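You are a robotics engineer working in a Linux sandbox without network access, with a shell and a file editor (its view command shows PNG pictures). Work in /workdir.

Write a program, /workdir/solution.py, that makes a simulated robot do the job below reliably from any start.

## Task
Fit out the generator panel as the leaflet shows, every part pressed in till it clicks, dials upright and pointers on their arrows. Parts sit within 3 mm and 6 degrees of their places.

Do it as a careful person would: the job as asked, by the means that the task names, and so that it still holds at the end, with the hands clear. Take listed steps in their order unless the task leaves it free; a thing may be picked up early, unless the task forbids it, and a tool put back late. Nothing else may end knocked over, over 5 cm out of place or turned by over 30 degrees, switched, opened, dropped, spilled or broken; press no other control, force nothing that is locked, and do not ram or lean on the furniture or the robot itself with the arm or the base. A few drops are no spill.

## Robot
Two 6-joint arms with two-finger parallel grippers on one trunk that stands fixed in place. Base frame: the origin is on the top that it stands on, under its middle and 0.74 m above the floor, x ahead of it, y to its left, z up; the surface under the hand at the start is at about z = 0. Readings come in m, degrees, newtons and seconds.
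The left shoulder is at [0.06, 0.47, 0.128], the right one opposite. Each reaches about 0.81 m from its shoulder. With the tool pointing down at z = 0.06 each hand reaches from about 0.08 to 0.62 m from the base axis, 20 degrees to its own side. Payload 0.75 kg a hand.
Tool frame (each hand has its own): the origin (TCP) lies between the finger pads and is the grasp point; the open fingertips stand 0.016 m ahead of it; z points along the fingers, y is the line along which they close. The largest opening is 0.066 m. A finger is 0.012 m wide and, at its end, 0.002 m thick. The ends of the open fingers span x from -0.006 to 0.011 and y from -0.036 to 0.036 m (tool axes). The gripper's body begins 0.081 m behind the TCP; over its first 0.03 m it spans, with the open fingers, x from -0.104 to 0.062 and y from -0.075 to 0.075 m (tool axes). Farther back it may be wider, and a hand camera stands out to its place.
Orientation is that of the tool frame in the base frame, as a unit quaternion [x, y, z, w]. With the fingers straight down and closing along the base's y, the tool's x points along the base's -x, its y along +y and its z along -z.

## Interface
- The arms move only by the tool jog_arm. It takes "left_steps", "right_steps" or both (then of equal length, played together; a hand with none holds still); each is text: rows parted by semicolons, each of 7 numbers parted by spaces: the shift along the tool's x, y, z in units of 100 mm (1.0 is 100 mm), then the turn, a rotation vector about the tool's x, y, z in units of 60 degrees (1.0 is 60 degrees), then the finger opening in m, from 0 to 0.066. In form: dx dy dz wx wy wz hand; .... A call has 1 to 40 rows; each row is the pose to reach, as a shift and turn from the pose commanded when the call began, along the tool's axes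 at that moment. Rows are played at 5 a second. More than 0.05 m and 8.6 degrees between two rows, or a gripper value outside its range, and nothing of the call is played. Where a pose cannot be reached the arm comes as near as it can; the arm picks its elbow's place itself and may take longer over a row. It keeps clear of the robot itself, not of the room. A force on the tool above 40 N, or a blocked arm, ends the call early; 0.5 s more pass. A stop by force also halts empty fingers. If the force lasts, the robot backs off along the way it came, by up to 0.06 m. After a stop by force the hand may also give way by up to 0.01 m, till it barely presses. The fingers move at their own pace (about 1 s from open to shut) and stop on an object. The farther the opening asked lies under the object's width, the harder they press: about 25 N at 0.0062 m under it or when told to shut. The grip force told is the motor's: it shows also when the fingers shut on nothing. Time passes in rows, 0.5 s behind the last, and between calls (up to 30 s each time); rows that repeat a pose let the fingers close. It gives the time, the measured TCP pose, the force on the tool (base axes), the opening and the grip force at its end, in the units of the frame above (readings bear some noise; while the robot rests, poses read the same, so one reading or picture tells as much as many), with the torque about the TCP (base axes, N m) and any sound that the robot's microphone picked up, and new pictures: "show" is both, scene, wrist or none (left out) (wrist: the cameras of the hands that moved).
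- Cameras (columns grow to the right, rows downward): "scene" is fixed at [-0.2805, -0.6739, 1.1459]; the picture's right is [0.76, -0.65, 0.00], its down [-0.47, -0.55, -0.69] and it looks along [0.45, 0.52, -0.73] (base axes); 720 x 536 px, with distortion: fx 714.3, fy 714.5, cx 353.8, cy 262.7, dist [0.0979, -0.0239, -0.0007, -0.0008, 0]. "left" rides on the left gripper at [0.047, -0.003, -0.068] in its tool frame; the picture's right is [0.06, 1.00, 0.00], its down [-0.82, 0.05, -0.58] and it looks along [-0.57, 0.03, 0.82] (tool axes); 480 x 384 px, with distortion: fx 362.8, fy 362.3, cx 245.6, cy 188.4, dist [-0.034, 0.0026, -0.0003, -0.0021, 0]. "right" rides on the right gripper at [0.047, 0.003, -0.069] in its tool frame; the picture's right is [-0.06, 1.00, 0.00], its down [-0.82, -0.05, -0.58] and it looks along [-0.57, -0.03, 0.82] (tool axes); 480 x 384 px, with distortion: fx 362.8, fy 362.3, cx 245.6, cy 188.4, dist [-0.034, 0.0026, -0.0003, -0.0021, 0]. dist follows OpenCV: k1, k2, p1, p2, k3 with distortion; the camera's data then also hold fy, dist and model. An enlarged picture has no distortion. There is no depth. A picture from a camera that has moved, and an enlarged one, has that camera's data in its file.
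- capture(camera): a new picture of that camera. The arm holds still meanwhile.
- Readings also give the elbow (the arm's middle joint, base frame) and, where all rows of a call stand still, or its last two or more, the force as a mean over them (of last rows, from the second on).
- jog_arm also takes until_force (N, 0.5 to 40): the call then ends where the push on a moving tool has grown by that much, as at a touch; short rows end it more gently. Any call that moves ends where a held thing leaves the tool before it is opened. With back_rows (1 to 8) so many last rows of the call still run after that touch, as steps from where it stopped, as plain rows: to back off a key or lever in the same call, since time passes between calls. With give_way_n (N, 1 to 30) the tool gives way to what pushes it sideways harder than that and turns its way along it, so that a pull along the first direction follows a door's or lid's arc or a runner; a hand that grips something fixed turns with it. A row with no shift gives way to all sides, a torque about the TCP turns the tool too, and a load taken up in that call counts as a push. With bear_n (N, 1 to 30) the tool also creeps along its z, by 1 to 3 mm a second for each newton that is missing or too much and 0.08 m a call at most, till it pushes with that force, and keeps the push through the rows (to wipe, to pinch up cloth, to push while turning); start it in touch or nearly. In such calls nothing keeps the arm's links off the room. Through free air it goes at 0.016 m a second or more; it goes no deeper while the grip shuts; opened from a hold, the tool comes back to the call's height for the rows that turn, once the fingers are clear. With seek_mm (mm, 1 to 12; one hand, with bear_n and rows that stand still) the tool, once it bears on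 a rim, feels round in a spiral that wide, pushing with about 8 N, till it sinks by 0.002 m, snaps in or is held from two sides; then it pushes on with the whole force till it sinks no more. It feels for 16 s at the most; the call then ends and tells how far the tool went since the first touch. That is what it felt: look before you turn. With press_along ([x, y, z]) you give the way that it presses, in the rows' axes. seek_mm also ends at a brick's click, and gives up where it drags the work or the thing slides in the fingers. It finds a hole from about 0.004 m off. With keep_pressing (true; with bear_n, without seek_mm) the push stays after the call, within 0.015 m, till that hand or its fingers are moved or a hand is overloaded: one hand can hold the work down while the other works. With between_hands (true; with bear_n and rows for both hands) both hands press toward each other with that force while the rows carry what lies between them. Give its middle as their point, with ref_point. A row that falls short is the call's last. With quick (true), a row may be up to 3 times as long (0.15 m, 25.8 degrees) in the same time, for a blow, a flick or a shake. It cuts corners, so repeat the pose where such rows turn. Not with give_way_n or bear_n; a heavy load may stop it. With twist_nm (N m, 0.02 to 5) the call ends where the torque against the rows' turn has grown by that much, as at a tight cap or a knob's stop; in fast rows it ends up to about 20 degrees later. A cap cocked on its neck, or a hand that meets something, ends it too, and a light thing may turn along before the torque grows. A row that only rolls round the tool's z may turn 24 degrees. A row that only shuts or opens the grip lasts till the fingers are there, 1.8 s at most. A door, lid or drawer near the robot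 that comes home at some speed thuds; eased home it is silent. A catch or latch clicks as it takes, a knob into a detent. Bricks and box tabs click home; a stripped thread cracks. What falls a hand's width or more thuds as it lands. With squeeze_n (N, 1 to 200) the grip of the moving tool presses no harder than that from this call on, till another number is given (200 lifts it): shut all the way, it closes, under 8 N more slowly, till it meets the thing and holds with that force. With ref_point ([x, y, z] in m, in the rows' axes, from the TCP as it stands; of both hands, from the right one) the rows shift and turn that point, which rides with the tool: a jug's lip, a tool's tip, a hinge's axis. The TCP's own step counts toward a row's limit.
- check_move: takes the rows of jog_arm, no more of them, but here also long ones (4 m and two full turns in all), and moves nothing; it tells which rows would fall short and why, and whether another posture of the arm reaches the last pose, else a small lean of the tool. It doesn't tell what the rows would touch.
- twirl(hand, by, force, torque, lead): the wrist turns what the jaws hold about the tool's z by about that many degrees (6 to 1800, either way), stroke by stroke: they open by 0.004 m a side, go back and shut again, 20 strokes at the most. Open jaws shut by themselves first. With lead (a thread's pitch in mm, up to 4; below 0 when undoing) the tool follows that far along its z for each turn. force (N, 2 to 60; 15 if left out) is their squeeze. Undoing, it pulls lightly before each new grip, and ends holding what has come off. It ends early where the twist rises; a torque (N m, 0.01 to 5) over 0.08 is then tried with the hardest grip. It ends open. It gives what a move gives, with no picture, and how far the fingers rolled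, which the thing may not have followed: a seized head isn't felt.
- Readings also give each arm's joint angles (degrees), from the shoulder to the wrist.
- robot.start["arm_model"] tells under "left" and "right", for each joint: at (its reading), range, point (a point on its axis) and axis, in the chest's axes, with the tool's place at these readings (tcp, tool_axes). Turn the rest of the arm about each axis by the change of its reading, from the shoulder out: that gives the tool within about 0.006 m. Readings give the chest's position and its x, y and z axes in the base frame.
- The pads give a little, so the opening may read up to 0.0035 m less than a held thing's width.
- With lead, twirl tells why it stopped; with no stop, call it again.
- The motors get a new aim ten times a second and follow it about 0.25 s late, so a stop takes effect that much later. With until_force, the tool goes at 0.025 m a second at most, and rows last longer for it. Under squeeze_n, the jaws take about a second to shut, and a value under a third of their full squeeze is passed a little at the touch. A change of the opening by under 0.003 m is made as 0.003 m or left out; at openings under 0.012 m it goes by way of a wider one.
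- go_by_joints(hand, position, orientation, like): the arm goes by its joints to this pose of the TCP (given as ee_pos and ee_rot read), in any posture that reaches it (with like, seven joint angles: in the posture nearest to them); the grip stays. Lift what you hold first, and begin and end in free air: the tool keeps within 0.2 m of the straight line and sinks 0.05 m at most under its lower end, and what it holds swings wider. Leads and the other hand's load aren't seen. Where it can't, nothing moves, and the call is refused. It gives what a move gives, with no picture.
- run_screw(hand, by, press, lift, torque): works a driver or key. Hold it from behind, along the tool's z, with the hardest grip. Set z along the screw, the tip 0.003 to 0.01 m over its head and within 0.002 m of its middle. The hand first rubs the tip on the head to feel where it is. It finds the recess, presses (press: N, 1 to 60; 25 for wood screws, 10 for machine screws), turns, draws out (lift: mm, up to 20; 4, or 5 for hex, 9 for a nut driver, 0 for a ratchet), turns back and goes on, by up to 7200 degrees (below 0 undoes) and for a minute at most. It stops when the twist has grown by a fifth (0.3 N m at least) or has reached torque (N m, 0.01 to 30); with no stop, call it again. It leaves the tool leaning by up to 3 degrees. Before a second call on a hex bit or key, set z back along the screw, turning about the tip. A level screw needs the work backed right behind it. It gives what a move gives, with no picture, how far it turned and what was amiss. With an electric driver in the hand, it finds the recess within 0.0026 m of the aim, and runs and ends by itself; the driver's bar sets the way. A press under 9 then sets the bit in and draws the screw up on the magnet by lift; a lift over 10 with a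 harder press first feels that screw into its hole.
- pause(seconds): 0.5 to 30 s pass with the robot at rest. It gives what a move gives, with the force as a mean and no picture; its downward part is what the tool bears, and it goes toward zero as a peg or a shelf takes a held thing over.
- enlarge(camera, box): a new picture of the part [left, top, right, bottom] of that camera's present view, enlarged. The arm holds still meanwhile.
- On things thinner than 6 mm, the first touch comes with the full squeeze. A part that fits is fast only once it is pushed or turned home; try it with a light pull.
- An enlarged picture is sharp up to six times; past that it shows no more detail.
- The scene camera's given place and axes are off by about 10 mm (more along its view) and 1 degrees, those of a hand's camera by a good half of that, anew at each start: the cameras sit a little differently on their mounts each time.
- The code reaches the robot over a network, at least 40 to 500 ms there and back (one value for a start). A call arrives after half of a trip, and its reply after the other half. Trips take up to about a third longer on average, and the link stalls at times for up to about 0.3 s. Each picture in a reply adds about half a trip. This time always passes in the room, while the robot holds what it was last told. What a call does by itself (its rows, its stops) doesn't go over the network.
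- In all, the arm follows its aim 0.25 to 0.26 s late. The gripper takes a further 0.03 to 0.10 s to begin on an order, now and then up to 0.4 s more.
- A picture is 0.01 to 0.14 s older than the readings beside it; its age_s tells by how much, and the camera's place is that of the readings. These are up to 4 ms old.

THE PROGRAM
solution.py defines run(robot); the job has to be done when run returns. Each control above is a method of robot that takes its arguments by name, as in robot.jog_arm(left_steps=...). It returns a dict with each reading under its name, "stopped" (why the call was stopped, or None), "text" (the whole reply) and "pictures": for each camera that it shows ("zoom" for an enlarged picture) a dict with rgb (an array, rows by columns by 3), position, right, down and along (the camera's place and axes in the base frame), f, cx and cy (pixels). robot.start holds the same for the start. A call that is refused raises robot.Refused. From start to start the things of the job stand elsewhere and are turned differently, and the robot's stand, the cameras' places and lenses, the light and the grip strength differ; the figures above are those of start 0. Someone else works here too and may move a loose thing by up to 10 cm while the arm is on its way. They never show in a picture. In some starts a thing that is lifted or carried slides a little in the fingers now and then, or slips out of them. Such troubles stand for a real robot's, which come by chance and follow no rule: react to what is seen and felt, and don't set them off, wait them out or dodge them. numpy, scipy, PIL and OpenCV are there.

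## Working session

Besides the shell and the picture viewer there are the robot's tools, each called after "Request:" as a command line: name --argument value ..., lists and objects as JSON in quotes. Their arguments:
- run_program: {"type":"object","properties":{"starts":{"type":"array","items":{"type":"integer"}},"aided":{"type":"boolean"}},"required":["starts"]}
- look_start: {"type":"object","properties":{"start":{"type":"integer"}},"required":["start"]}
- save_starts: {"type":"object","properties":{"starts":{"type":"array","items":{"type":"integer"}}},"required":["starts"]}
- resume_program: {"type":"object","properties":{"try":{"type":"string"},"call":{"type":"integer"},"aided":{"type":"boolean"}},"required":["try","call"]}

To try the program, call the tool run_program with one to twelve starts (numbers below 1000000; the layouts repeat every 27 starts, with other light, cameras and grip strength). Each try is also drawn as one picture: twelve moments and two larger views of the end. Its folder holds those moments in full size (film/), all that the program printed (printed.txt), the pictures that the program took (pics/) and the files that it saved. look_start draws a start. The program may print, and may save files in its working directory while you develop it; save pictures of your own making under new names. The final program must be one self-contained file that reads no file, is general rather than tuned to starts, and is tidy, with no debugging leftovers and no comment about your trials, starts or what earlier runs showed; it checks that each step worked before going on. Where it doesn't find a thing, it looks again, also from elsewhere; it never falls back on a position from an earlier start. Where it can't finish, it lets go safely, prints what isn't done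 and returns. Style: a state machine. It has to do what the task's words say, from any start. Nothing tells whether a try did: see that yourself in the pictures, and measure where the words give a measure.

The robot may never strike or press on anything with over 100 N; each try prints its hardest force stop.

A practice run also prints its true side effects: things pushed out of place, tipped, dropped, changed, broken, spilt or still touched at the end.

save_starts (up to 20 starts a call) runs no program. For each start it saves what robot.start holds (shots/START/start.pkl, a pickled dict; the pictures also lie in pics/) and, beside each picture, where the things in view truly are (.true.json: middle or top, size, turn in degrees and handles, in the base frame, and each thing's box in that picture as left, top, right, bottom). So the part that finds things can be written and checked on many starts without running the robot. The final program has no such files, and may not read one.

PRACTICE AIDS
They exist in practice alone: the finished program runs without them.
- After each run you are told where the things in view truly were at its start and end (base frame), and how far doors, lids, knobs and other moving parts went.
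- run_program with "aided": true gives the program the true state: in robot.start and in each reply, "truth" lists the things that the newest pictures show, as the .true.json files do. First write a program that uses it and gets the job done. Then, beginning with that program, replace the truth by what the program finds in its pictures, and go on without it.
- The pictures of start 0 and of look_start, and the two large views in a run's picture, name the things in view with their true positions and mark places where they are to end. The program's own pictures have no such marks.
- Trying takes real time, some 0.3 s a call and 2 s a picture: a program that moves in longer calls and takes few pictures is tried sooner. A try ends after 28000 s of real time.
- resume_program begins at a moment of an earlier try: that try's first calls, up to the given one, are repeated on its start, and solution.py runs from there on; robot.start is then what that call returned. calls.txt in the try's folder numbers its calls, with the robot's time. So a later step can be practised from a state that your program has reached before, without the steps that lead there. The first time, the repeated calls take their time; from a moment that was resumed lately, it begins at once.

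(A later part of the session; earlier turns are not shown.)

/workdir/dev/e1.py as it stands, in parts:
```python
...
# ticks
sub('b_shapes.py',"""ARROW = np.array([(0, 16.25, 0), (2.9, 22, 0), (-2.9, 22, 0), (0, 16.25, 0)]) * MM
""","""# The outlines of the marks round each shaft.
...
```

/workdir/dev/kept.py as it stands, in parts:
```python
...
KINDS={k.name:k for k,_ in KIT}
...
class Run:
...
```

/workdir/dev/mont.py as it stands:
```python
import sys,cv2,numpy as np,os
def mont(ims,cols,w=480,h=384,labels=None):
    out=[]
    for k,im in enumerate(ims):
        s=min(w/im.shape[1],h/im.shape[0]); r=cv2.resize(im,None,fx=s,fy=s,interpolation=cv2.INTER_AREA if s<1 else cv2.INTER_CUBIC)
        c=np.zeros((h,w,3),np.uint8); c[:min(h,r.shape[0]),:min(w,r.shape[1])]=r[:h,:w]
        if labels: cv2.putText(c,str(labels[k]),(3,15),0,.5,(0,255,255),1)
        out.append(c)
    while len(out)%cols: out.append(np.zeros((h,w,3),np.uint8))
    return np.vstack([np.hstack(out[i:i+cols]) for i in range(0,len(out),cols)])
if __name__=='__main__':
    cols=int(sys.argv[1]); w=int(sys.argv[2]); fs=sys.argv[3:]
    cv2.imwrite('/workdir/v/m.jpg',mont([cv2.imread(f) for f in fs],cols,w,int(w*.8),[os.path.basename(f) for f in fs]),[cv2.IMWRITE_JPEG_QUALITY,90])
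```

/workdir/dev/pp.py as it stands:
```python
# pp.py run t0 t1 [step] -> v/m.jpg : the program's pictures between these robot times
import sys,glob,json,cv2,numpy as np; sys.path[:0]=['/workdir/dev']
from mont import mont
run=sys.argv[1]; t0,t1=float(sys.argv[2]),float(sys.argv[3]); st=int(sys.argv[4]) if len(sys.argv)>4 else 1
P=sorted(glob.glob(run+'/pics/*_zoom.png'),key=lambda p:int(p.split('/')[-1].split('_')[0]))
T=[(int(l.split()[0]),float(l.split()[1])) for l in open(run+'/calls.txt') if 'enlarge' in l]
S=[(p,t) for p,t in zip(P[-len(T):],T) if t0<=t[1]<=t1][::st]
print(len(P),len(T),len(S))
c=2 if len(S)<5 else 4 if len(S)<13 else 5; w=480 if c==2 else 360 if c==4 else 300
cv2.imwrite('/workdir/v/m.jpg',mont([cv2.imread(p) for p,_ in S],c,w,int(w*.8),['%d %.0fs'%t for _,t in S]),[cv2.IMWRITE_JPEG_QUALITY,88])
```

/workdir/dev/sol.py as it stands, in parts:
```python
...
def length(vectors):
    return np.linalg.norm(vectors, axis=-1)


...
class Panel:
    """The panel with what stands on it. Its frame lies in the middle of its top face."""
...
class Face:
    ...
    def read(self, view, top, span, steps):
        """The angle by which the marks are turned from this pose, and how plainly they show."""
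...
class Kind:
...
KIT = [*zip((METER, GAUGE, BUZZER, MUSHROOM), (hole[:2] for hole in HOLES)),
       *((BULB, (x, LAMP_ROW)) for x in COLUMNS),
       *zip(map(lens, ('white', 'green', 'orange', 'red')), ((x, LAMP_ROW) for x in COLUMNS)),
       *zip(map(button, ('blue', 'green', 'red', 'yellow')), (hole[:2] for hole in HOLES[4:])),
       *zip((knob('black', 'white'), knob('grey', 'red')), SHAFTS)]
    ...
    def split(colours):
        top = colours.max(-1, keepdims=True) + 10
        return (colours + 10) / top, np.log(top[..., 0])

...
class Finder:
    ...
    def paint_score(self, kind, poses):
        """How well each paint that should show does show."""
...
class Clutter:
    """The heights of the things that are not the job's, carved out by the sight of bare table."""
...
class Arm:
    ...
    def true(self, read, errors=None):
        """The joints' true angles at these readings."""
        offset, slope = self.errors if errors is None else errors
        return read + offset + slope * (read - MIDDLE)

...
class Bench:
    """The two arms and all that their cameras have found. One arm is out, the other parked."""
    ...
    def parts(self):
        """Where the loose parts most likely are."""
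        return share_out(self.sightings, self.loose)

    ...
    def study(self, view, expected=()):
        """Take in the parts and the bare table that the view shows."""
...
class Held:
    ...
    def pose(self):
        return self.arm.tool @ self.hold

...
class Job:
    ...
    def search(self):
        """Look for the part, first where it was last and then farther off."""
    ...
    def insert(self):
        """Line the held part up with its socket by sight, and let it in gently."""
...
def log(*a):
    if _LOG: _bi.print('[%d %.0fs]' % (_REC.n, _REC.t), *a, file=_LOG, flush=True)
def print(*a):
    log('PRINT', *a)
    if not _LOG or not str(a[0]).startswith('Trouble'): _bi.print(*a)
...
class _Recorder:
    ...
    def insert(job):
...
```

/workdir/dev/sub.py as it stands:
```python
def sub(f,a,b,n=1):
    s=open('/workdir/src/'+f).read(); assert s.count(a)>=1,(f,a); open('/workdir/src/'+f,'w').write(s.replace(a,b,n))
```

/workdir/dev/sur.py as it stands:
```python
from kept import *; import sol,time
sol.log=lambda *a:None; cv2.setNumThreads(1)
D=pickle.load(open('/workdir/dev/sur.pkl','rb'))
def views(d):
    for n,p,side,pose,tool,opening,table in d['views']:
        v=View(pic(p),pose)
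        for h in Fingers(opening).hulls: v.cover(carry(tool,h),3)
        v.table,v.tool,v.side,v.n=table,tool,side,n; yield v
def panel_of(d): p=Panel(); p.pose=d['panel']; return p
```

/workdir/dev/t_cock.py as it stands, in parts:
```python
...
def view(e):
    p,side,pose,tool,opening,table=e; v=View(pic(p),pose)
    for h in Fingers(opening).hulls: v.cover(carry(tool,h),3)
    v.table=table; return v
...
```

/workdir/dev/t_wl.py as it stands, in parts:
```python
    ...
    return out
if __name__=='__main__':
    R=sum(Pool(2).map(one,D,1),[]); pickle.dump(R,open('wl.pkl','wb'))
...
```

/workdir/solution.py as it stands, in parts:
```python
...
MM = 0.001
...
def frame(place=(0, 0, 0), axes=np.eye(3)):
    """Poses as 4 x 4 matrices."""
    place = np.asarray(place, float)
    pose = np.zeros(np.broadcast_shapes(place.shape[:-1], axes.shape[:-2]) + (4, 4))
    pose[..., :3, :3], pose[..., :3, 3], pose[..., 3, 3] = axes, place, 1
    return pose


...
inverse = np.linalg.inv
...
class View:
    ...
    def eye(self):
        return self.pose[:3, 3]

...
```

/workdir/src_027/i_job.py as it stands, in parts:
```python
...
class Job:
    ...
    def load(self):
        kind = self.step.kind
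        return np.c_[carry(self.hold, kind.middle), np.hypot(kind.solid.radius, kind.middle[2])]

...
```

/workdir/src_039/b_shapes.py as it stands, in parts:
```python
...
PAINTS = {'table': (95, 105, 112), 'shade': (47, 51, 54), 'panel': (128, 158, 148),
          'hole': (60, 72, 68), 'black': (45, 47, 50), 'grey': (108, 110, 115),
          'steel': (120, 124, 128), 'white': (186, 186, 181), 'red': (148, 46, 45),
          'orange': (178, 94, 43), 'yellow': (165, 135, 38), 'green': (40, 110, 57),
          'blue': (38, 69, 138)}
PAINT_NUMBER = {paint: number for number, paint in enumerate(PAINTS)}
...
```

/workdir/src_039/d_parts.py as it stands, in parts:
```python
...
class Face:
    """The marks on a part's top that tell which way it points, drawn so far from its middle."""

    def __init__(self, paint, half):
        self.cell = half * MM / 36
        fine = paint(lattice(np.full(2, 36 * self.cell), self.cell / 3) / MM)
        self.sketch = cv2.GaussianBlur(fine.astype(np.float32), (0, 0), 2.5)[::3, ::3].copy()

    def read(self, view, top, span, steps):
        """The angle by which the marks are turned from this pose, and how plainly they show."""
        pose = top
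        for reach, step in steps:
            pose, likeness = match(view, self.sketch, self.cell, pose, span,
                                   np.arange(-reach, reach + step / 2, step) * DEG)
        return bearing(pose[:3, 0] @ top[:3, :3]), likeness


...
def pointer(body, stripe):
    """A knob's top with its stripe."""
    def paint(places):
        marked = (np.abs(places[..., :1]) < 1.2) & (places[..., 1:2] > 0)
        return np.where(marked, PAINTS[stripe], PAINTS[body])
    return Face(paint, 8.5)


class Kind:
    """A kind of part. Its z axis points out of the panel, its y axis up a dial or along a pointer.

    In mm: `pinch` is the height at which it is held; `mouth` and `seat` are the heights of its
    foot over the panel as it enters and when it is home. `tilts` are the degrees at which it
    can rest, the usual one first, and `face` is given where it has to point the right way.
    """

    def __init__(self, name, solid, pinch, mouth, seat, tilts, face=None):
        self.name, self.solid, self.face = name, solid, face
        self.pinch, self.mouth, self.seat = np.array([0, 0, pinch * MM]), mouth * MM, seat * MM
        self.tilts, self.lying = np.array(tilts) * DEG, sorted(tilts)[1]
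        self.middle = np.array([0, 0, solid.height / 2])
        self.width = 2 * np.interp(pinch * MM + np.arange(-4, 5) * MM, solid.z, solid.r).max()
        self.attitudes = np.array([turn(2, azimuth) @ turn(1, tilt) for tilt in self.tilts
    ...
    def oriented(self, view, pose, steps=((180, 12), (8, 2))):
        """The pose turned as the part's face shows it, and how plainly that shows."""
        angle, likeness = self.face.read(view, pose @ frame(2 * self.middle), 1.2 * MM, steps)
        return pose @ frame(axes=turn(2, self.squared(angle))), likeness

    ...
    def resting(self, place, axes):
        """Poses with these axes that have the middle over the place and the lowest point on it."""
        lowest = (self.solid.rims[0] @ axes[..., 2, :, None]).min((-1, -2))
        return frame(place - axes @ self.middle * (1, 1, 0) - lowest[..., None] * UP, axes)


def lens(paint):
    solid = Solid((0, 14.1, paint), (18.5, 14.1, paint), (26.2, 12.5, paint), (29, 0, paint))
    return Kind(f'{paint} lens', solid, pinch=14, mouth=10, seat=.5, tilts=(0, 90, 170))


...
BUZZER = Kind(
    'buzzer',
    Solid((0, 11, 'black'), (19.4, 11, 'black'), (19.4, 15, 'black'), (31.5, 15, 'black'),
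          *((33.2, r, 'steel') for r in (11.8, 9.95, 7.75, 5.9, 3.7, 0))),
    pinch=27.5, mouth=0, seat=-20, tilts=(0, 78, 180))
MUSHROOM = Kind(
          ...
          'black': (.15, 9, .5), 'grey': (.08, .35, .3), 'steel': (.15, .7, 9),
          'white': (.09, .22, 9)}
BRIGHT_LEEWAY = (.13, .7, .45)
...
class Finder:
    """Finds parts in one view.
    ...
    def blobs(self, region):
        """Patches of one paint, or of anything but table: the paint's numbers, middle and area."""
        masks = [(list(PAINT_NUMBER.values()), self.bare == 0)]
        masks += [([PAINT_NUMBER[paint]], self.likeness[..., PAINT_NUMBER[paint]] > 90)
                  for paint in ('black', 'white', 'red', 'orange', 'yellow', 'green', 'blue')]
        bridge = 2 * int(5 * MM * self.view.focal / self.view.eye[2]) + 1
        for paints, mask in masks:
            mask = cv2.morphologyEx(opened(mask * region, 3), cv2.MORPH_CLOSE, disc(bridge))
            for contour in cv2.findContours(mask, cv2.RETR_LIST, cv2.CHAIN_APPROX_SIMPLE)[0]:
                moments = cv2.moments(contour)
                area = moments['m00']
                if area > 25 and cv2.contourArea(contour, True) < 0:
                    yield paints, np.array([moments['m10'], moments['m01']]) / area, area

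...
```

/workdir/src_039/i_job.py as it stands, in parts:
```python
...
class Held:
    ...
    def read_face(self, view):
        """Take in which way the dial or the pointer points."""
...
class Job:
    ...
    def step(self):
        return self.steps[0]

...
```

```bash
cd /workdir/dev; cat > /tmp/a.py <<'EOF'
import sys; sys.path.insert(0,'/workdir/dev')
from sur import *
R=pickle.load(open('wl.pkl','rb'))
for name in('white lens','buzzer'):
    E=[e for e in R if e[2]==name and (e[3]<.36 or e[0] in(124,118))]
    print(name,[(e[0],e[1],round(float(e[3]),2),round(float(e[4]),2),round(float(e[5]),2)) for e in E])
ims=[];lab=[]
for e in [e for e in R if e[2]=='white lens' and (e[3]<.4 or e[0] in(124,118))]+[e for e in R if e[2]=='buzzer' and (e[3]<.33 or e[0]==124)]:
    d=[d for d in D if d['start']==e[0]][0]; p=[v for v in d['views'] if v[0]==e[1]][0][1]
    ims.append(cv2.resize(cv2.getRectSubPix(cv2.imread(p),(90,90),tuple(map(float,e[8]))),(130,130),interpolation=cv2.INTER_CUBIC)); lab.append('%d:%d %.2f'%(e[0],e[1],e[3]))
cv2.imwrite('/workdir/v/m.jpg',mont(ims,10,130,130,lab),[cv2.IMWRITE_JPEG_QUALITY,90])
EOF
python3 /tmp/a.py | cut -c1-900
```

```text
white lens [(4, 44, 0.35, 0.45, 4.86), (6, 39, 0.14, 0.28, 4.82), (6, 41, 0.09, 0.42, 5.1), (6, 72, 0.13, 0.46, 5.03), (6, 74, -0.01, 0.38, 4.92), (6, 76, -0.01, 0.2, 4.77), (8, 58, 0.27, 0.55, 4.91), (8, 84, 0.25, 0.42, 4.97), (13, 58, 0.28, 0.72, 5.19), (15, 50, 0.06, 0.35, 4.93), (15, 82, 0.11, 0.56, 5.04), (25, 102, 0.34, 0.41, 4.82), (29, 53, 0.25, 0.63, 4.99), (29, 82, 0.36, 0.46, 4.96), (33, 40, 0.07, 0.57, 5.03), (33, 76, -0.0, 0.31, 4.84), (33, 78, 0.04, 0.56, 5.08), (33, 82, 0.01, 0.29, 4.84), (33, 84, 0.16, 0.58, 5.08), (35, 55, 0.13, 0.51, 4.89), (35, 61, 0.13, 0.57, 4.98), (35, 86, 0.22, 0.39, 4.84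), (118, 42, 0.77, 0.85, 5.23), (118, 68, 0.56, 0.56, 5.04), (124, 50, 0.51, 0.48, 4.99)]
buzzer [(6, 48, 0.32, 0.86, 4.49), (8, 60, 0.32, 0.77, 4.48), (9, 87, 0.34, 0.76, 4.52), (10, 48, 0.21, 0.78, 4.15), (10, 84, 0.33, 0.85, 4.18), (13, 50, 0.18, 0.84, 4.66), (15, 50, 0.24, 0.71, 4.62), (15, 61, 0.19, 0.84, 4.78), (15, 93, 0.26, 0.76, 4.85), (22, 44, 0.36, 0.85, 4.22), (23, 48, 0.27, 0.82, 4.54), (23, 54, 0.25, 0.92, 4.4), (23, 93, 0.32, 0.88, 4.42), (26, 44, 0.32, 0.8, 4.2), (26, 50, 0.22, 0.83, 4.55), (26, 88, 0.31, 0.94, 4.69), (27, 80, 0.32, 0.83, 4.58), (31, 51, 0.34, 0.77, 4.65), (33, 49, 0.18, 0.78, 4.94), (33, 60, 0.2, 0.8, 4.26), (33, 68, 0.32, 0.78, 4.39), (35, 50, 0.35, 0.84, 4.29), (118, 45, 0.32, 0.78, 4.15), (118, 64, 0.41, 0.75, 4.27), (118, 92, 0.29, 0.7, 3.97), (124, 46, 0.4, 0.78, 4.27), (124, 66, 0.43, 0.85, 4.45), (124, 87, 0.35, 0.92, 4.77)]
```

View /workdir/v/m.jpg

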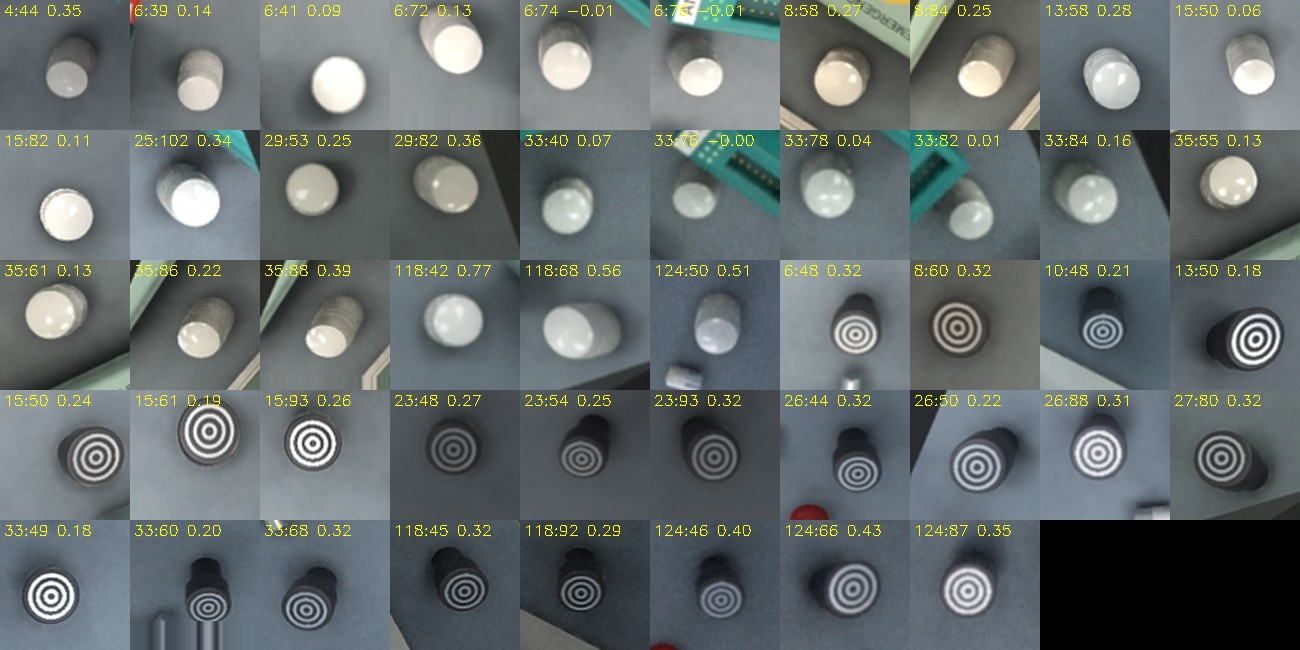

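```bash
cd /workdir/dev; cat > t_thr.py <<'EOF'
import glob,re,collections,numpy as np
np.set_printoptions(suppress=True,precision=2,linewidth=200)
C=collections.defaultdict(list); V=collections.defaultdict(list); T=collections.Counter()
for r in sorted(glob.glob('/workdir/runs/03[349]_*')+glob.glob('/workdir/runs/04*')):
    try: L=open(r+'/log.txt').read().split('\n')
    except: continue
    for l in L:
        m=re.search(r'== \w+ (.*) cpu',l)
        if m: kind=m[1]
        m=re.search(r'\[(\d+) .*confirm share (\S+) paint (\S+)',l)
        if m: C[kind].append((float(m[2]),float(m[3]),r[14:].replace('start','')+':'+m[1]))
        m=re.search(r'verify True paint (\S+) share (\S+)',l)
        if m: V[kind].append((float(m[2]),float(m[1])))
        m=re.search(r'PRINT Trouble: (.*)',l)
        if m and '034' not in r: T[re.sub(r'[\d.]+','',m[1])[:70]]+=1
for k,v in C.items():
    A=np.array([e[:2] for e in v]); B=np.array(V[k]); g=A[:,0]>.4
    print('%-16s'%k,len(v),'confirm share',np.quantile(A[:,0],[0,.05,.5]),'paint',np.quantile(A[g,1],[0,.05,.5]),'| seat share',np.quantile(B[:,0],[0,.05,.5]),'paint',np.quantile(B[:,1],[0,.05,.5]),[e[2] for e in v if e[0]>.4 and e[1]<.22])
for t,n in T.most_common(): print(n,t)
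EOF
python3 t_thr.py | cut -c1-260; grep -n "\.face" /workdir/src/*.py | cut -c1-150; sed -n '/^def match(/,/^def match_panel/p' /workdir/src/c_view.py
```

```text
speed meter      48 confirm share [0.53 0.72 0.86] paint [0.15 0.27 0.81] | seat share [0.65 0.71 0.86] paint [0.39 0.49 0.55] ['034_0:133', '034_10:154']
oil gauge        59 confirm share [0.08 0.68 0.85] paint [0.2  0.35 0.76] | seat share [0.64 0.72 0.81] paint [0.24 0.33 0.56] ['034_11:621']
buzzer           56 confirm share [0.34 0.53 0.91] paint [0.41 0.45 0.69] | seat share [0.87 0.9  0.97] paint [0.38 0.47 0.55] []
mushroom button  36 confirm share [0.   0.54 0.96] paint [0.41 0.48 0.71] | seat share [0.75 0.8  0.96] paint [0.27 0.29 0.37] []
bulb             219 confirm share [0.06 0.53 0.78] paint [0.17 0.29 0.53] | seat share [0.7  0.72 0.79] paint [0.18 0.2  0.27] ['033_25:368', '033_4:309', '039_27:523', '039_28:291', '039_29:500', '039_32:361']
white lens       32 confirm share [0.   0.79 0.9 ] paint [0.12 0.2  0.5 ] | seat share [0.79 0.84 0.87] paint [0.26 0.3  0.49] ['039_29:664', '039_35:593', '041_118:576']
green lens       18 confirm share [0.77 0.78 0.87] paint [0.55 0.57 0.66] | seat share [0.83 0.84 0.9 ] paint [0.39 0.39 0.43] []
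orange lens      19 confirm share [0.53 0.77 0.91] paint [0.48 0.48 0.57] | seat share [0.75 0.78 0.9 ] paint [0.38 0.4  0.44] []
red lens         17 confirm share [0.86 0.86 0.92] paint [0.36 0.42 0.59] | seat share [0.77 0.85 0.94] paint [0.33 0.33 0.4 ] []
blue button      45 confirm share [0.19 0.56 0.81] paint [0.42 0.44 0.74] | seat share [0.72 0.72 0.81] paint [0.53 0.55 0.58] []
green button     38 confirm share [0.52 0.54 0.76] paint [0.45 0.51 0.68] | seat share [0.7  0.71 0.8 ] paint [0.5  0.51 0.55] []
red button       44 confirm share [0.36 0.51 0.79] paint [0.36 0.37 0.68] | seat share [0.68 0.69 0.76] paint [0.23 0.4  0.53] []
yellow button    41 confirm share [0.57 0.64 0.82] paint [0.43 0.53 0.67] | seat share [0.7  0.71 0.78] paint [0.43 0.44 0.5 ] []
black knob       17 confirm share [0.66 0.67 0.81] paint [0.86 0.86 0.89] | seat share [0.68 0.73 0.8 ] paint [0.82 0.82 0.85] []
grey knob        22 confirm share [0.69 0.72 0.8 ] paint [0.54 0.55 0.7 ] | seat share [0.74 0.76 0.81] paint [0.66 0.68 0.77] []
4 the fingers cannot get at the bulb
4 the left arm was halted: stopped in row  (left hand): the held thing l
4 the bulb was not found
2 the white lens does not show where it was
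2 the blue button does not show where it was
2 the bulb does not show where it was
1 the mushroom button does not show where it was
1 the grey knob does not show as it should in the fingers
1 the mushroom button did not enter its socket
1 the red button does not show where it was
1 the oil gauge does not show where it was
/workdir/src/d_parts.py:56:        self.name, self.solid, self.face = name, solid, face
/workdir/src/d_parts.py:72:        angle, likeness = self.face.read(view, pose @ frame(2 * self.middle), 1.2 * MM, steps)
/workdir/src/d_parts.py:304:        if kind.face and pose[2, 2] > .8 and score > LIKELY:
/workdir/src/g_plan.py:37:            ways += [(UPRIGHT, offset, angle, offset if kind.face else 0),
/workdir/src/i_job.py:85:        angle, likeness = self.kind.face.read(view, top, 1.5 * MM, ((180, 6), (4, .5)))
/workdir/src/i_job.py:267:        rolls = kind.face and not kind.solid.square
/workdir/src/i_job.py:303:        if straight and kind.face and abs(offset[5]) > min(2.5 + .5 * step.turns, 5) * DEG:
/workdir/src/i_job.py:463:        return self.seen @ frame(place, np.eye(3) if self.step.kind.face else axes) @ inverse(hold)
/workdir/src/i_job.py:468:        known = held.follow(view) and (kind.face is None or held.read_face(view))
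/workdir/src/i_job.py:509:        if kind.face:
def match(view, sketch, cell, guess, span, turns):
    """The pose near the guess at which the picture looks most like the sketch, and how much."""
    grid = lattice((np.array(sketch.shape[1::-1]) // 2 + np.ceil(span / cell)) * cell, cell)
    best = 0, guess, 0.
    for angle in turns:
        pose = guess @ frame(axes=turn(2, angle))
        pixels = view.project(grid @ pose[:3, :3].T + pose[:3, 3])
        flat, seen = sample(view.rgb, pixels), view.sees(pixels)
        if not seen.any():
            continue
        flat[~seen] = flat[seen].mean(0)
        likeness = np.maximum(cv2.matchTemplate(flat, sketch, cv2.TM_CCOEFF_NORMED), 0)
        _, score, _, corner = cv2.minMaxLoc(cv2.matchTemplate(flat, sketch, cv2.TM_CCOEFF)
                                            * np.sqrt(likeness))
        if score > best[0]:
            shift = (np.array(corner) - (np.array(likeness.shape[::-1]) - 1) / 2) * cell
            best = score, pose @ frame((*shift, 0)), likeness[corner[::-1]]
    return best[1:]


def match_panel(view, panel, guess, span, turns):
```

```bash
cd /workdir/dev; cat > t_sur2.py <<'EOF'
# replay all surveys -> /tmp/sur_<tag>.pkl ; prints misses, wrong kinds, strays
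from sur import *
from multiprocessing import Pool
import types,collections
def one(d):
    b=Bench.__new__(Bench); b.panel=panel_of(d); b.clutter=Clutter(); b.clutter.carve=lambda *a:None; b.loose=[k for k,_ in KIT]; b.sightings=[]; b.upset={}; per=[]
    for v in views(d):
        b.arm=types.SimpleNamespace(table=v.table,side=v.side); f=b.study(v)[0]; per+=[(v.n,p.kind.name,p.middle,p.score,p.pose[2,2]) for p in f]
    return d['start'],[(p.kind.name,p.middle,p.score,p.pose[2,2]) for p in b.parts()],per
def report(R):
    miss=collections.Counter(); riv=collections.defaultdict(list); true=collections.defaultdict(list); stray=collections.defaultdict(list)
    for (st,P,per),d in zip(R,D):
        at=lambda m:min([(length((m-c)[:2]),n) for n,c in d['truth']])
        for n,c in d['truth']:
            if not any(n==k and length((m-c)[:2])<.016 for k,m,*_ in P): miss[n]+=1
        w=[(k,'is',at(m)[1],round(float(s),2)) for k,m,s,_ in P if at(m)[0]<.012 and at(m)[1]!=k]
        if w: print(st,'WRONG',w)
        for _,k,m,s,up in per:
            e,n=at(m); (stray[k] if e>.016 else true[k] if n==k else riv[k,n]).append(s)
    print('missed',dict(miss))
    print('true',{k:(len(v),round(float(np.median(v)),2)) for k,v in true.items()})
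    print('rivals>.27',sorted([(sum(np.array(v)>.27).item(),round(float(max(v)),2),k) for k,v in riv.items() if max(v)>.27],reverse=True))
    print('strays',{k:(len(v),round(float(np.median(v)),2)) for k,v in stray.items()})
if __name__=='__main__':
    R=Pool(2).map(one,D,1); pickle.dump(R,open('/tmp/sur_%s.pkl'%sys.argv[1],'wb')); report(R)
EOF
time timeout 570 python3 t_sur2.py base
```

```text
real	9m30.019s
user	0m0.650s
sys	0m0.057s
```

```bash
cd /workdir/dev; pkill -f t_sur2.py; cp sol.py /tmp/sol_base.py; (time python3 t_sur2.py base) > /tmp/base.txt 2>&1; cat /tmp/base.txt
```

```text
Still running in the background as job /tmp/bash_jobs.1000/011b5985fb8a (pid 12661).
```

```bash
cat /tmp/base.txt | cut -c1-1500
```

```text
missed {'bulb': 17, 'white lens': 3, 'buzzer': 3}
true {'oil gauge': (137, 0.5), 'orange lens': (133, 0.42), 'blue button': (136, 0.34), 'bulb': (550, 0.31), 'mushroom button': (109, 0.62), 'white lens': (107, 0.61), 'red button': (113, 0.35), 'buzzer': (121, 0.47), 'black knob': (178, 0.56), 'red lens': (148, 0.48), 'yellow button': (142, 0.34), 'speed meter': (153, 0.38), 'green lens': (143, 0.5), 'green button': (140, 0.36), 'grey knob': (132, 0.4)}
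rivals>.27 [(89, 0.4, ('buzzer', 'white lens')), (75, 0.45, ('green button', 'green lens')), (56, 0.51, ('red button', 'red lens')), (49, 0.38, ('buzzer', 'grey knob')), (43, 0.38, ('buzzer', 'black knob')), (16, 0.35, ('black knob', 'buzzer')), (8, 0.29, ('speed meter', 'oil gauge')), (2, 0.38, ('white lens', 'buzzer')), (2, 0.34, ('red lens', 'red button')), (2, 0.31, ('green lens', 'green button')), (1, 0.35, ('white lens', 'oil gauge')), (1, 0.31, ('grey knob', 'buzzer')), (1, 0.28, ('bulb', 'white lens')), (1, 0.27, ('red lens', 'mushroom button'))]
strays {'orange lens': (12, 0.23), 'bulb': (109, 0.25), 'white lens': (20, 0.44), 'buzzer': (27, 0.28), 'red lens': (14, 0.22), 'grey knob': (2, 0.21), 'mushroom button': (4, 0.23), 'red button': (11, 0.33), 'green button': (7, 0.24), 'green lens': (6, 0.25), 'speed meter': (1, 0.23), 'black knob': (4, 0.26), 'oil gauge': (1, 0.2)}

real	11m24.507s
user	21m54.589s
sys	0m3.809s
```

```bash
cd /workdir; python3 - <<'EOF'
import sys; sys.path.insert(0,'/workdir/dev')
from sub import sub
sub('b_shapes.py',"""          'steel': (120, 124, 128), 'white': (186, 186, 181), 'red': (148, 46, 45),
          'orange': (178, 94, 43), 'yellow': (165, 135, 38), 'green': (40, 110, 57),
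          'blue': (38, 69, 138)}""","""          'steel': (120, 124, 128), 'white': (186, 186, 181), 'opal': (162, 162, 159),
          'red': (148, 46, 45), 'orange': (178, 94, 43), 'yellow': (165, 135, 38),
          'green': (40, 110, 57), 'blue': (38, 69, 138)}""")
sub('d_parts.py','''    """The marks on a part's top that tell which way it points, drawn so far from its middle."""

    def __init__(self, paint, half):
        self.cell = half * MM / 36
''','''    """The marks on a part's top, drawn so far from its middle, and whether they point some way."""

    def __init__(self, paint, half, points=True):
        self.cell, self.points = half * MM / 36, points
''')
sub('d_parts.py','''    return Face(paint, 8.5)

''','''    return Face(paint, 8.5)


def grille(first, pitch):
    """Bright rings on black: the first one's radius and their pitch, in mm."""
    def paint(places):
        bright = np.cos(2 * np.pi * (length(places[..., :2]) - first) / pitch) > 0
        return np.where(bright[..., None], PAINTS['steel'], PAINTS['black'])
    return Face(paint, 9, points=False)

''')
sub('d_parts.py','''    can rest, the usual one first, and `face` is given where it has to point the right way.
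''','''    can rest, the usual one first, and `face` is given where it has marks on its top.
''')
sub('d_parts.py','''        self.name, self.solid, self.face = name, solid, face
''','''        self.name, self.solid, self.face, self.points = name, solid, face, face and face.points
''')
sub('d_parts.py','''def lens(paint):
    solid''','''def lens(colour):
    paint = 'opal' if colour == 'white' else colour
    solid''')
sub('d_parts.py',"""Kind(f'{paint} lens'""","""Kind(f'{colour} lens'""")
sub('d_parts.py',"""    pinch=27.5, mouth=0, seat=-20, tilts=(0, 78, 180))""","""    pinch=27.5, mouth=0, seat=-20, tilts=(0, 78, 180), face=grille(2.8, 4.05))""")
sub('d_parts.py',"""          'white': (.09, .22, 9)}""","""          'white': (.09, .22, 9), 'opal': (.09, .24, 9)}""")
sub('d_parts.py',"""for paint in ('black', 'white', 'red', 'orange', 'yellow', 'green', 'blue')]""","""for paint in ('black', 'white', 'opal', 'red', 'orange', 'yellow', 'green', 'blue')]""")
sub('g_plan.py',"offset if kind.face else 0","offset if kind.points else 0")
sub('i_job.py',"rolls = kind.face and","rolls = kind.points and")
sub('i_job.py',"if straight and kind.face and","if straight and kind.points and")
sub('i_job.py',"""        return self.seen @ frame(place, np.eye(3) if self.step.kind.face else axes) @ inverse(hold)""","""        axes = np.eye(3) if self.step.kind.points else axes
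        return self.seen @ frame(place, axes) @ inverse(hold)""")
sub('i_job.py',"(kind.face is None or held.read_face(view))","(not kind.points or held.read_face(view))")
sub('i_job.py',"""        if kind.face:
            pose = kind.oriented""","""        if kind.points:
            pose = kind.oriented""")
EOF
grep -n "\.face\b\|\.points\b" src/*.py | cut -c1-140; python3 dev/build.py "dict(until=2600)"; cp dev/final_040.py solution.py
cd dev; cat > /tmp/a.py <<'EOF'
import sys; sys.path.insert(0,'/workdir/dev')
from sur import *
import collections
from multiprocessing import Pool
B=pickle.load(open('/tmp/sur_base.pkl','rb'))
def one(a):
    (st,P,per),d=a; out=[]; pan=panel_of(d)
    for v in views(d):
        E=[e for e in per if e[0]==v.n and e[1]=='buzzer' and e[4]>.9]
        if not E: continue
        f=Finder(v,v.table,pan)
        for _,k,m,s,up in E:
            e,n=min([(length((m-c)[:2]),n) for n,c in d['truth']]); pose=BUZZER.resting(m*(1,1,0),np.eye(3))
            out.append((n if e<.016 else 'stray',st,v.n,s,BUZZER.oriented(v,pose)[1],length(v.eye-m)))
    return out
R=sum(Pool(2).map(one,list(zip(B,D)),1),[])
for n in sorted({r[0] for r in R}):
    x=np.array([r[4] for r in R if r[0]==n]); print(n,len(x),'likeness',np.quantile(x,[0,.05,.25,.5,.75,.95,1]))
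print([(r[1],r[2],round(r[3],2),round(float(r[4]),2),round(r[5],2)) for r in R if r[0]=='buzzer' and r[4]<.6])
print([(r[1],r[2],round(r[3],2),round(float(r[4]),2)) for r in R if r[0]!='buzzer' and r[4]>.4])
EOF
time python3 /tmp/a.py | sed 's/np.float64//g' | cut -c1-700
```

```text
src/d_parts.py:10:        self.cell, self.points = half * MM / 36, points
src/d_parts.py:64:        self.name, self.solid, self.face, self.points = name, solid, face, face and face.points
src/d_parts.py:80:        angle, likeness = self.face.read(view, pose @ frame(2 * self.middle), 1.2 * MM, steps)
src/d_parts.py:313:        if kind.face and pose[2, 2] > .8 and score > LIKELY:
src/g_plan.py:37:            ways += [(UPRIGHT, offset, angle, offset if kind.points else 0),
src/i_job.py:85:        angle, likeness = self.kind.face.read(view, top, 1.5 * MM, ((180, 6), (4, .5)))
src/i_job.py:267:        rolls = kind.points and not kind.solid.square
src/i_job.py:303:        if straight and kind.points and abs(offset[5]) > min(2.5 + .5 * step.turns, 5) * DEG:
src/i_job.py:463:        axes = np.eye(3) if self.step.kind.points else axes
src/i_job.py:469:        known = held.follow(view) and (not kind.points or held.read_face(view))
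src/i_job.py:510:        if kind.points:
2527 lines
black knob 37 likeness [0.05 0.07 0.09 0.1  0.11 0.12 0.12]
bulb 32 likeness [0.07 0.08 0.09 0.1  0.11 0.13 0.13]
buzzer 121 likeness [0.12 0.39 0.82 0.92 0.94 0.95 0.96]
grey knob 89 likeness [0.   0.03 0.06 0.07 0.08 0.1  0.12]
stray 19 likeness [0.04 0.06 0.06 0.08 0.08 0.09 0.1 ]
white lens 108 likeness [0.   0.01 0.05 0.07 0.08 0.12 0.15]
[(3, 79, (0.23), 0.47, (0.3)), (4, 84, (0.23), 0.22, (0.29)), (5, 55, (0.32), 0.2, (0.41)), (5, 93, (0.33), 0.57, (0.33)), (6, 50, (0.2), 0.23, (0.31)), (8, 99, (0.3), 0.39, (0.33)), (10, 54, (0.25), 0.23, (0.3)), (10, 77, (0.24), 0.31, (0.32)), (11, 48, (0.33), 0.59, (0.34)), (11, 58, (0.29), 0.59, (0.43)), (13, 66, (0.28), 0.58, (0.31)), (16, 90, (0.24), 0.12, (0.37)), (25, 108, (0.45), 0.54, (0.38)), (26, 90, (0.35), 0.57, (0.4)), (31, 90, (0.3), 0.53, (0.37))]
[]
real	0m52.064s
user	1m40.236s
sys	0m0.671s
```

```bash
cd /workdir/dev; cat > /tmp/b.py <<'EOF'
import sys; sys.path.insert(0,'/workdir/dev')
from sur import *
X=[]
for run in sorted(glob.glob('/workdir/runs/03[349]_*')+glob.glob('/workdir/runs/041*')):
    try: R=Run(run); pan=Panel(); pan.pose=[d for d in D if d['start']==int(run.split('start')[1])][0]['panel']
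    except Exception as e: continue
    for e in R.K:
        if e[1] in('confirm','seat') and e[2]=='white lens':
            v=R.view(e[0]); X.append((e[1],Finder(v,v.table,pan).paint_score(KINDS['white lens'],e[3])))
for t in('confirm','seat'): print(t,np.sort([x for k,x in X if k==t]))
EOF
python3 /tmp/b.py; python3 t_sur2.py new > /tmp/new.txt 2>&1; cut -c1-1200 /tmp/new.txt
```

```text
confirm [0.03 0.3  0.42 0.45 0.49 0.5  0.58 0.61 0.61 0.63 0.64 0.69 0.69 0.73 0.73 0.73 0.74 0.75 0.76 0.77 0.79 0.79 0.79 0.82 0.83 0.84 0.84 0.86 0.9  0.9  0.92 0.94]
seat [0.43 0.52 0.58 0.6  0.61 0.63 0.65 0.66 0.66 0.67 0.67 0.68 0.69 0.7  0.72 0.72 0.73 0.74 0.77 0.78]
Still running in the background as job /tmp/bash_jobs.1000/ca33425bcc17 (pid 12772).
```

```bash
cut -c1-1200 /tmp/new.txt; cd /workdir; python3 dev/pp.py runs/040_start124 1000 1840 1 >/dev/null; awk '{print $2}' runs/040_start124/calls.txt | tail -1
```

```text
missed {'bulb': 17, 'buzzer': 3}
true {'oil gauge': (137, 0.5), 'orange lens': (133, 0.42), 'blue button': (136, 0.34), 'bulb': (550, 0.31), 'mushroom button': (109, 0.62), 'white lens': (130, 0.65), 'red button': (113, 0.35), 'buzzer': (113, 0.47), 'black knob': (178, 0.56), 'red lens': (148, 0.48), 'yellow button': (142, 0.34), 'speed meter': (153, 0.38), 'green lens': (143, 0.5), 'green button': (140, 0.36), 'grey knob': (132, 0.4)}
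rivals>.27 [(75, 0.45, ('green button', 'green lens')), (56, 0.51, ('red button', 'red lens')), (30, 0.36, ('buzzer', 'black knob')), (16, 0.35, ('black knob', 'buzzer')), (9, 0.42, ('white lens', 'buzzer')), (8, 0.29, ('speed meter', 'oil gauge')), (2, 0.34, ('red lens', 'red button')), (2, 0.31, ('green lens', 'green button')), (1, 0.36, ('white lens', 'oil gauge')), (1, 0.31, ('grey knob', 'buzzer')), (1, 0.28, ('bulb', 'white lens')), (1, 0.27, ('red lens', 'mushroom button'))]
strays {'orange lens': (12, 0.23), 'bulb': (110, 0.25), 'white lens': (21, 0.47), 'red lens': (14, 0.22), 'buzzer': (8, 0.23), 'grey knob': (2, 0.21), 'mushroom button': (4, 0.23), 'red button': (11, 0.33), 'green button': (7, 0.24), 'green lens': (6, 0.25), 'speed meter': (1, 0.23), 'black knob': (4, 0.26), 'oil gauge': (1, 0.2)}
1839.6
```

```bash
cd /workdir; python3 dev/pp.py runs/040_start124 1612 1790 1; cp v/m.jpg v/m1.jpg; python3 dev/pp.py runs/040_start121 1770 1904 1
```

```text
302 302 27
287 287 18
```

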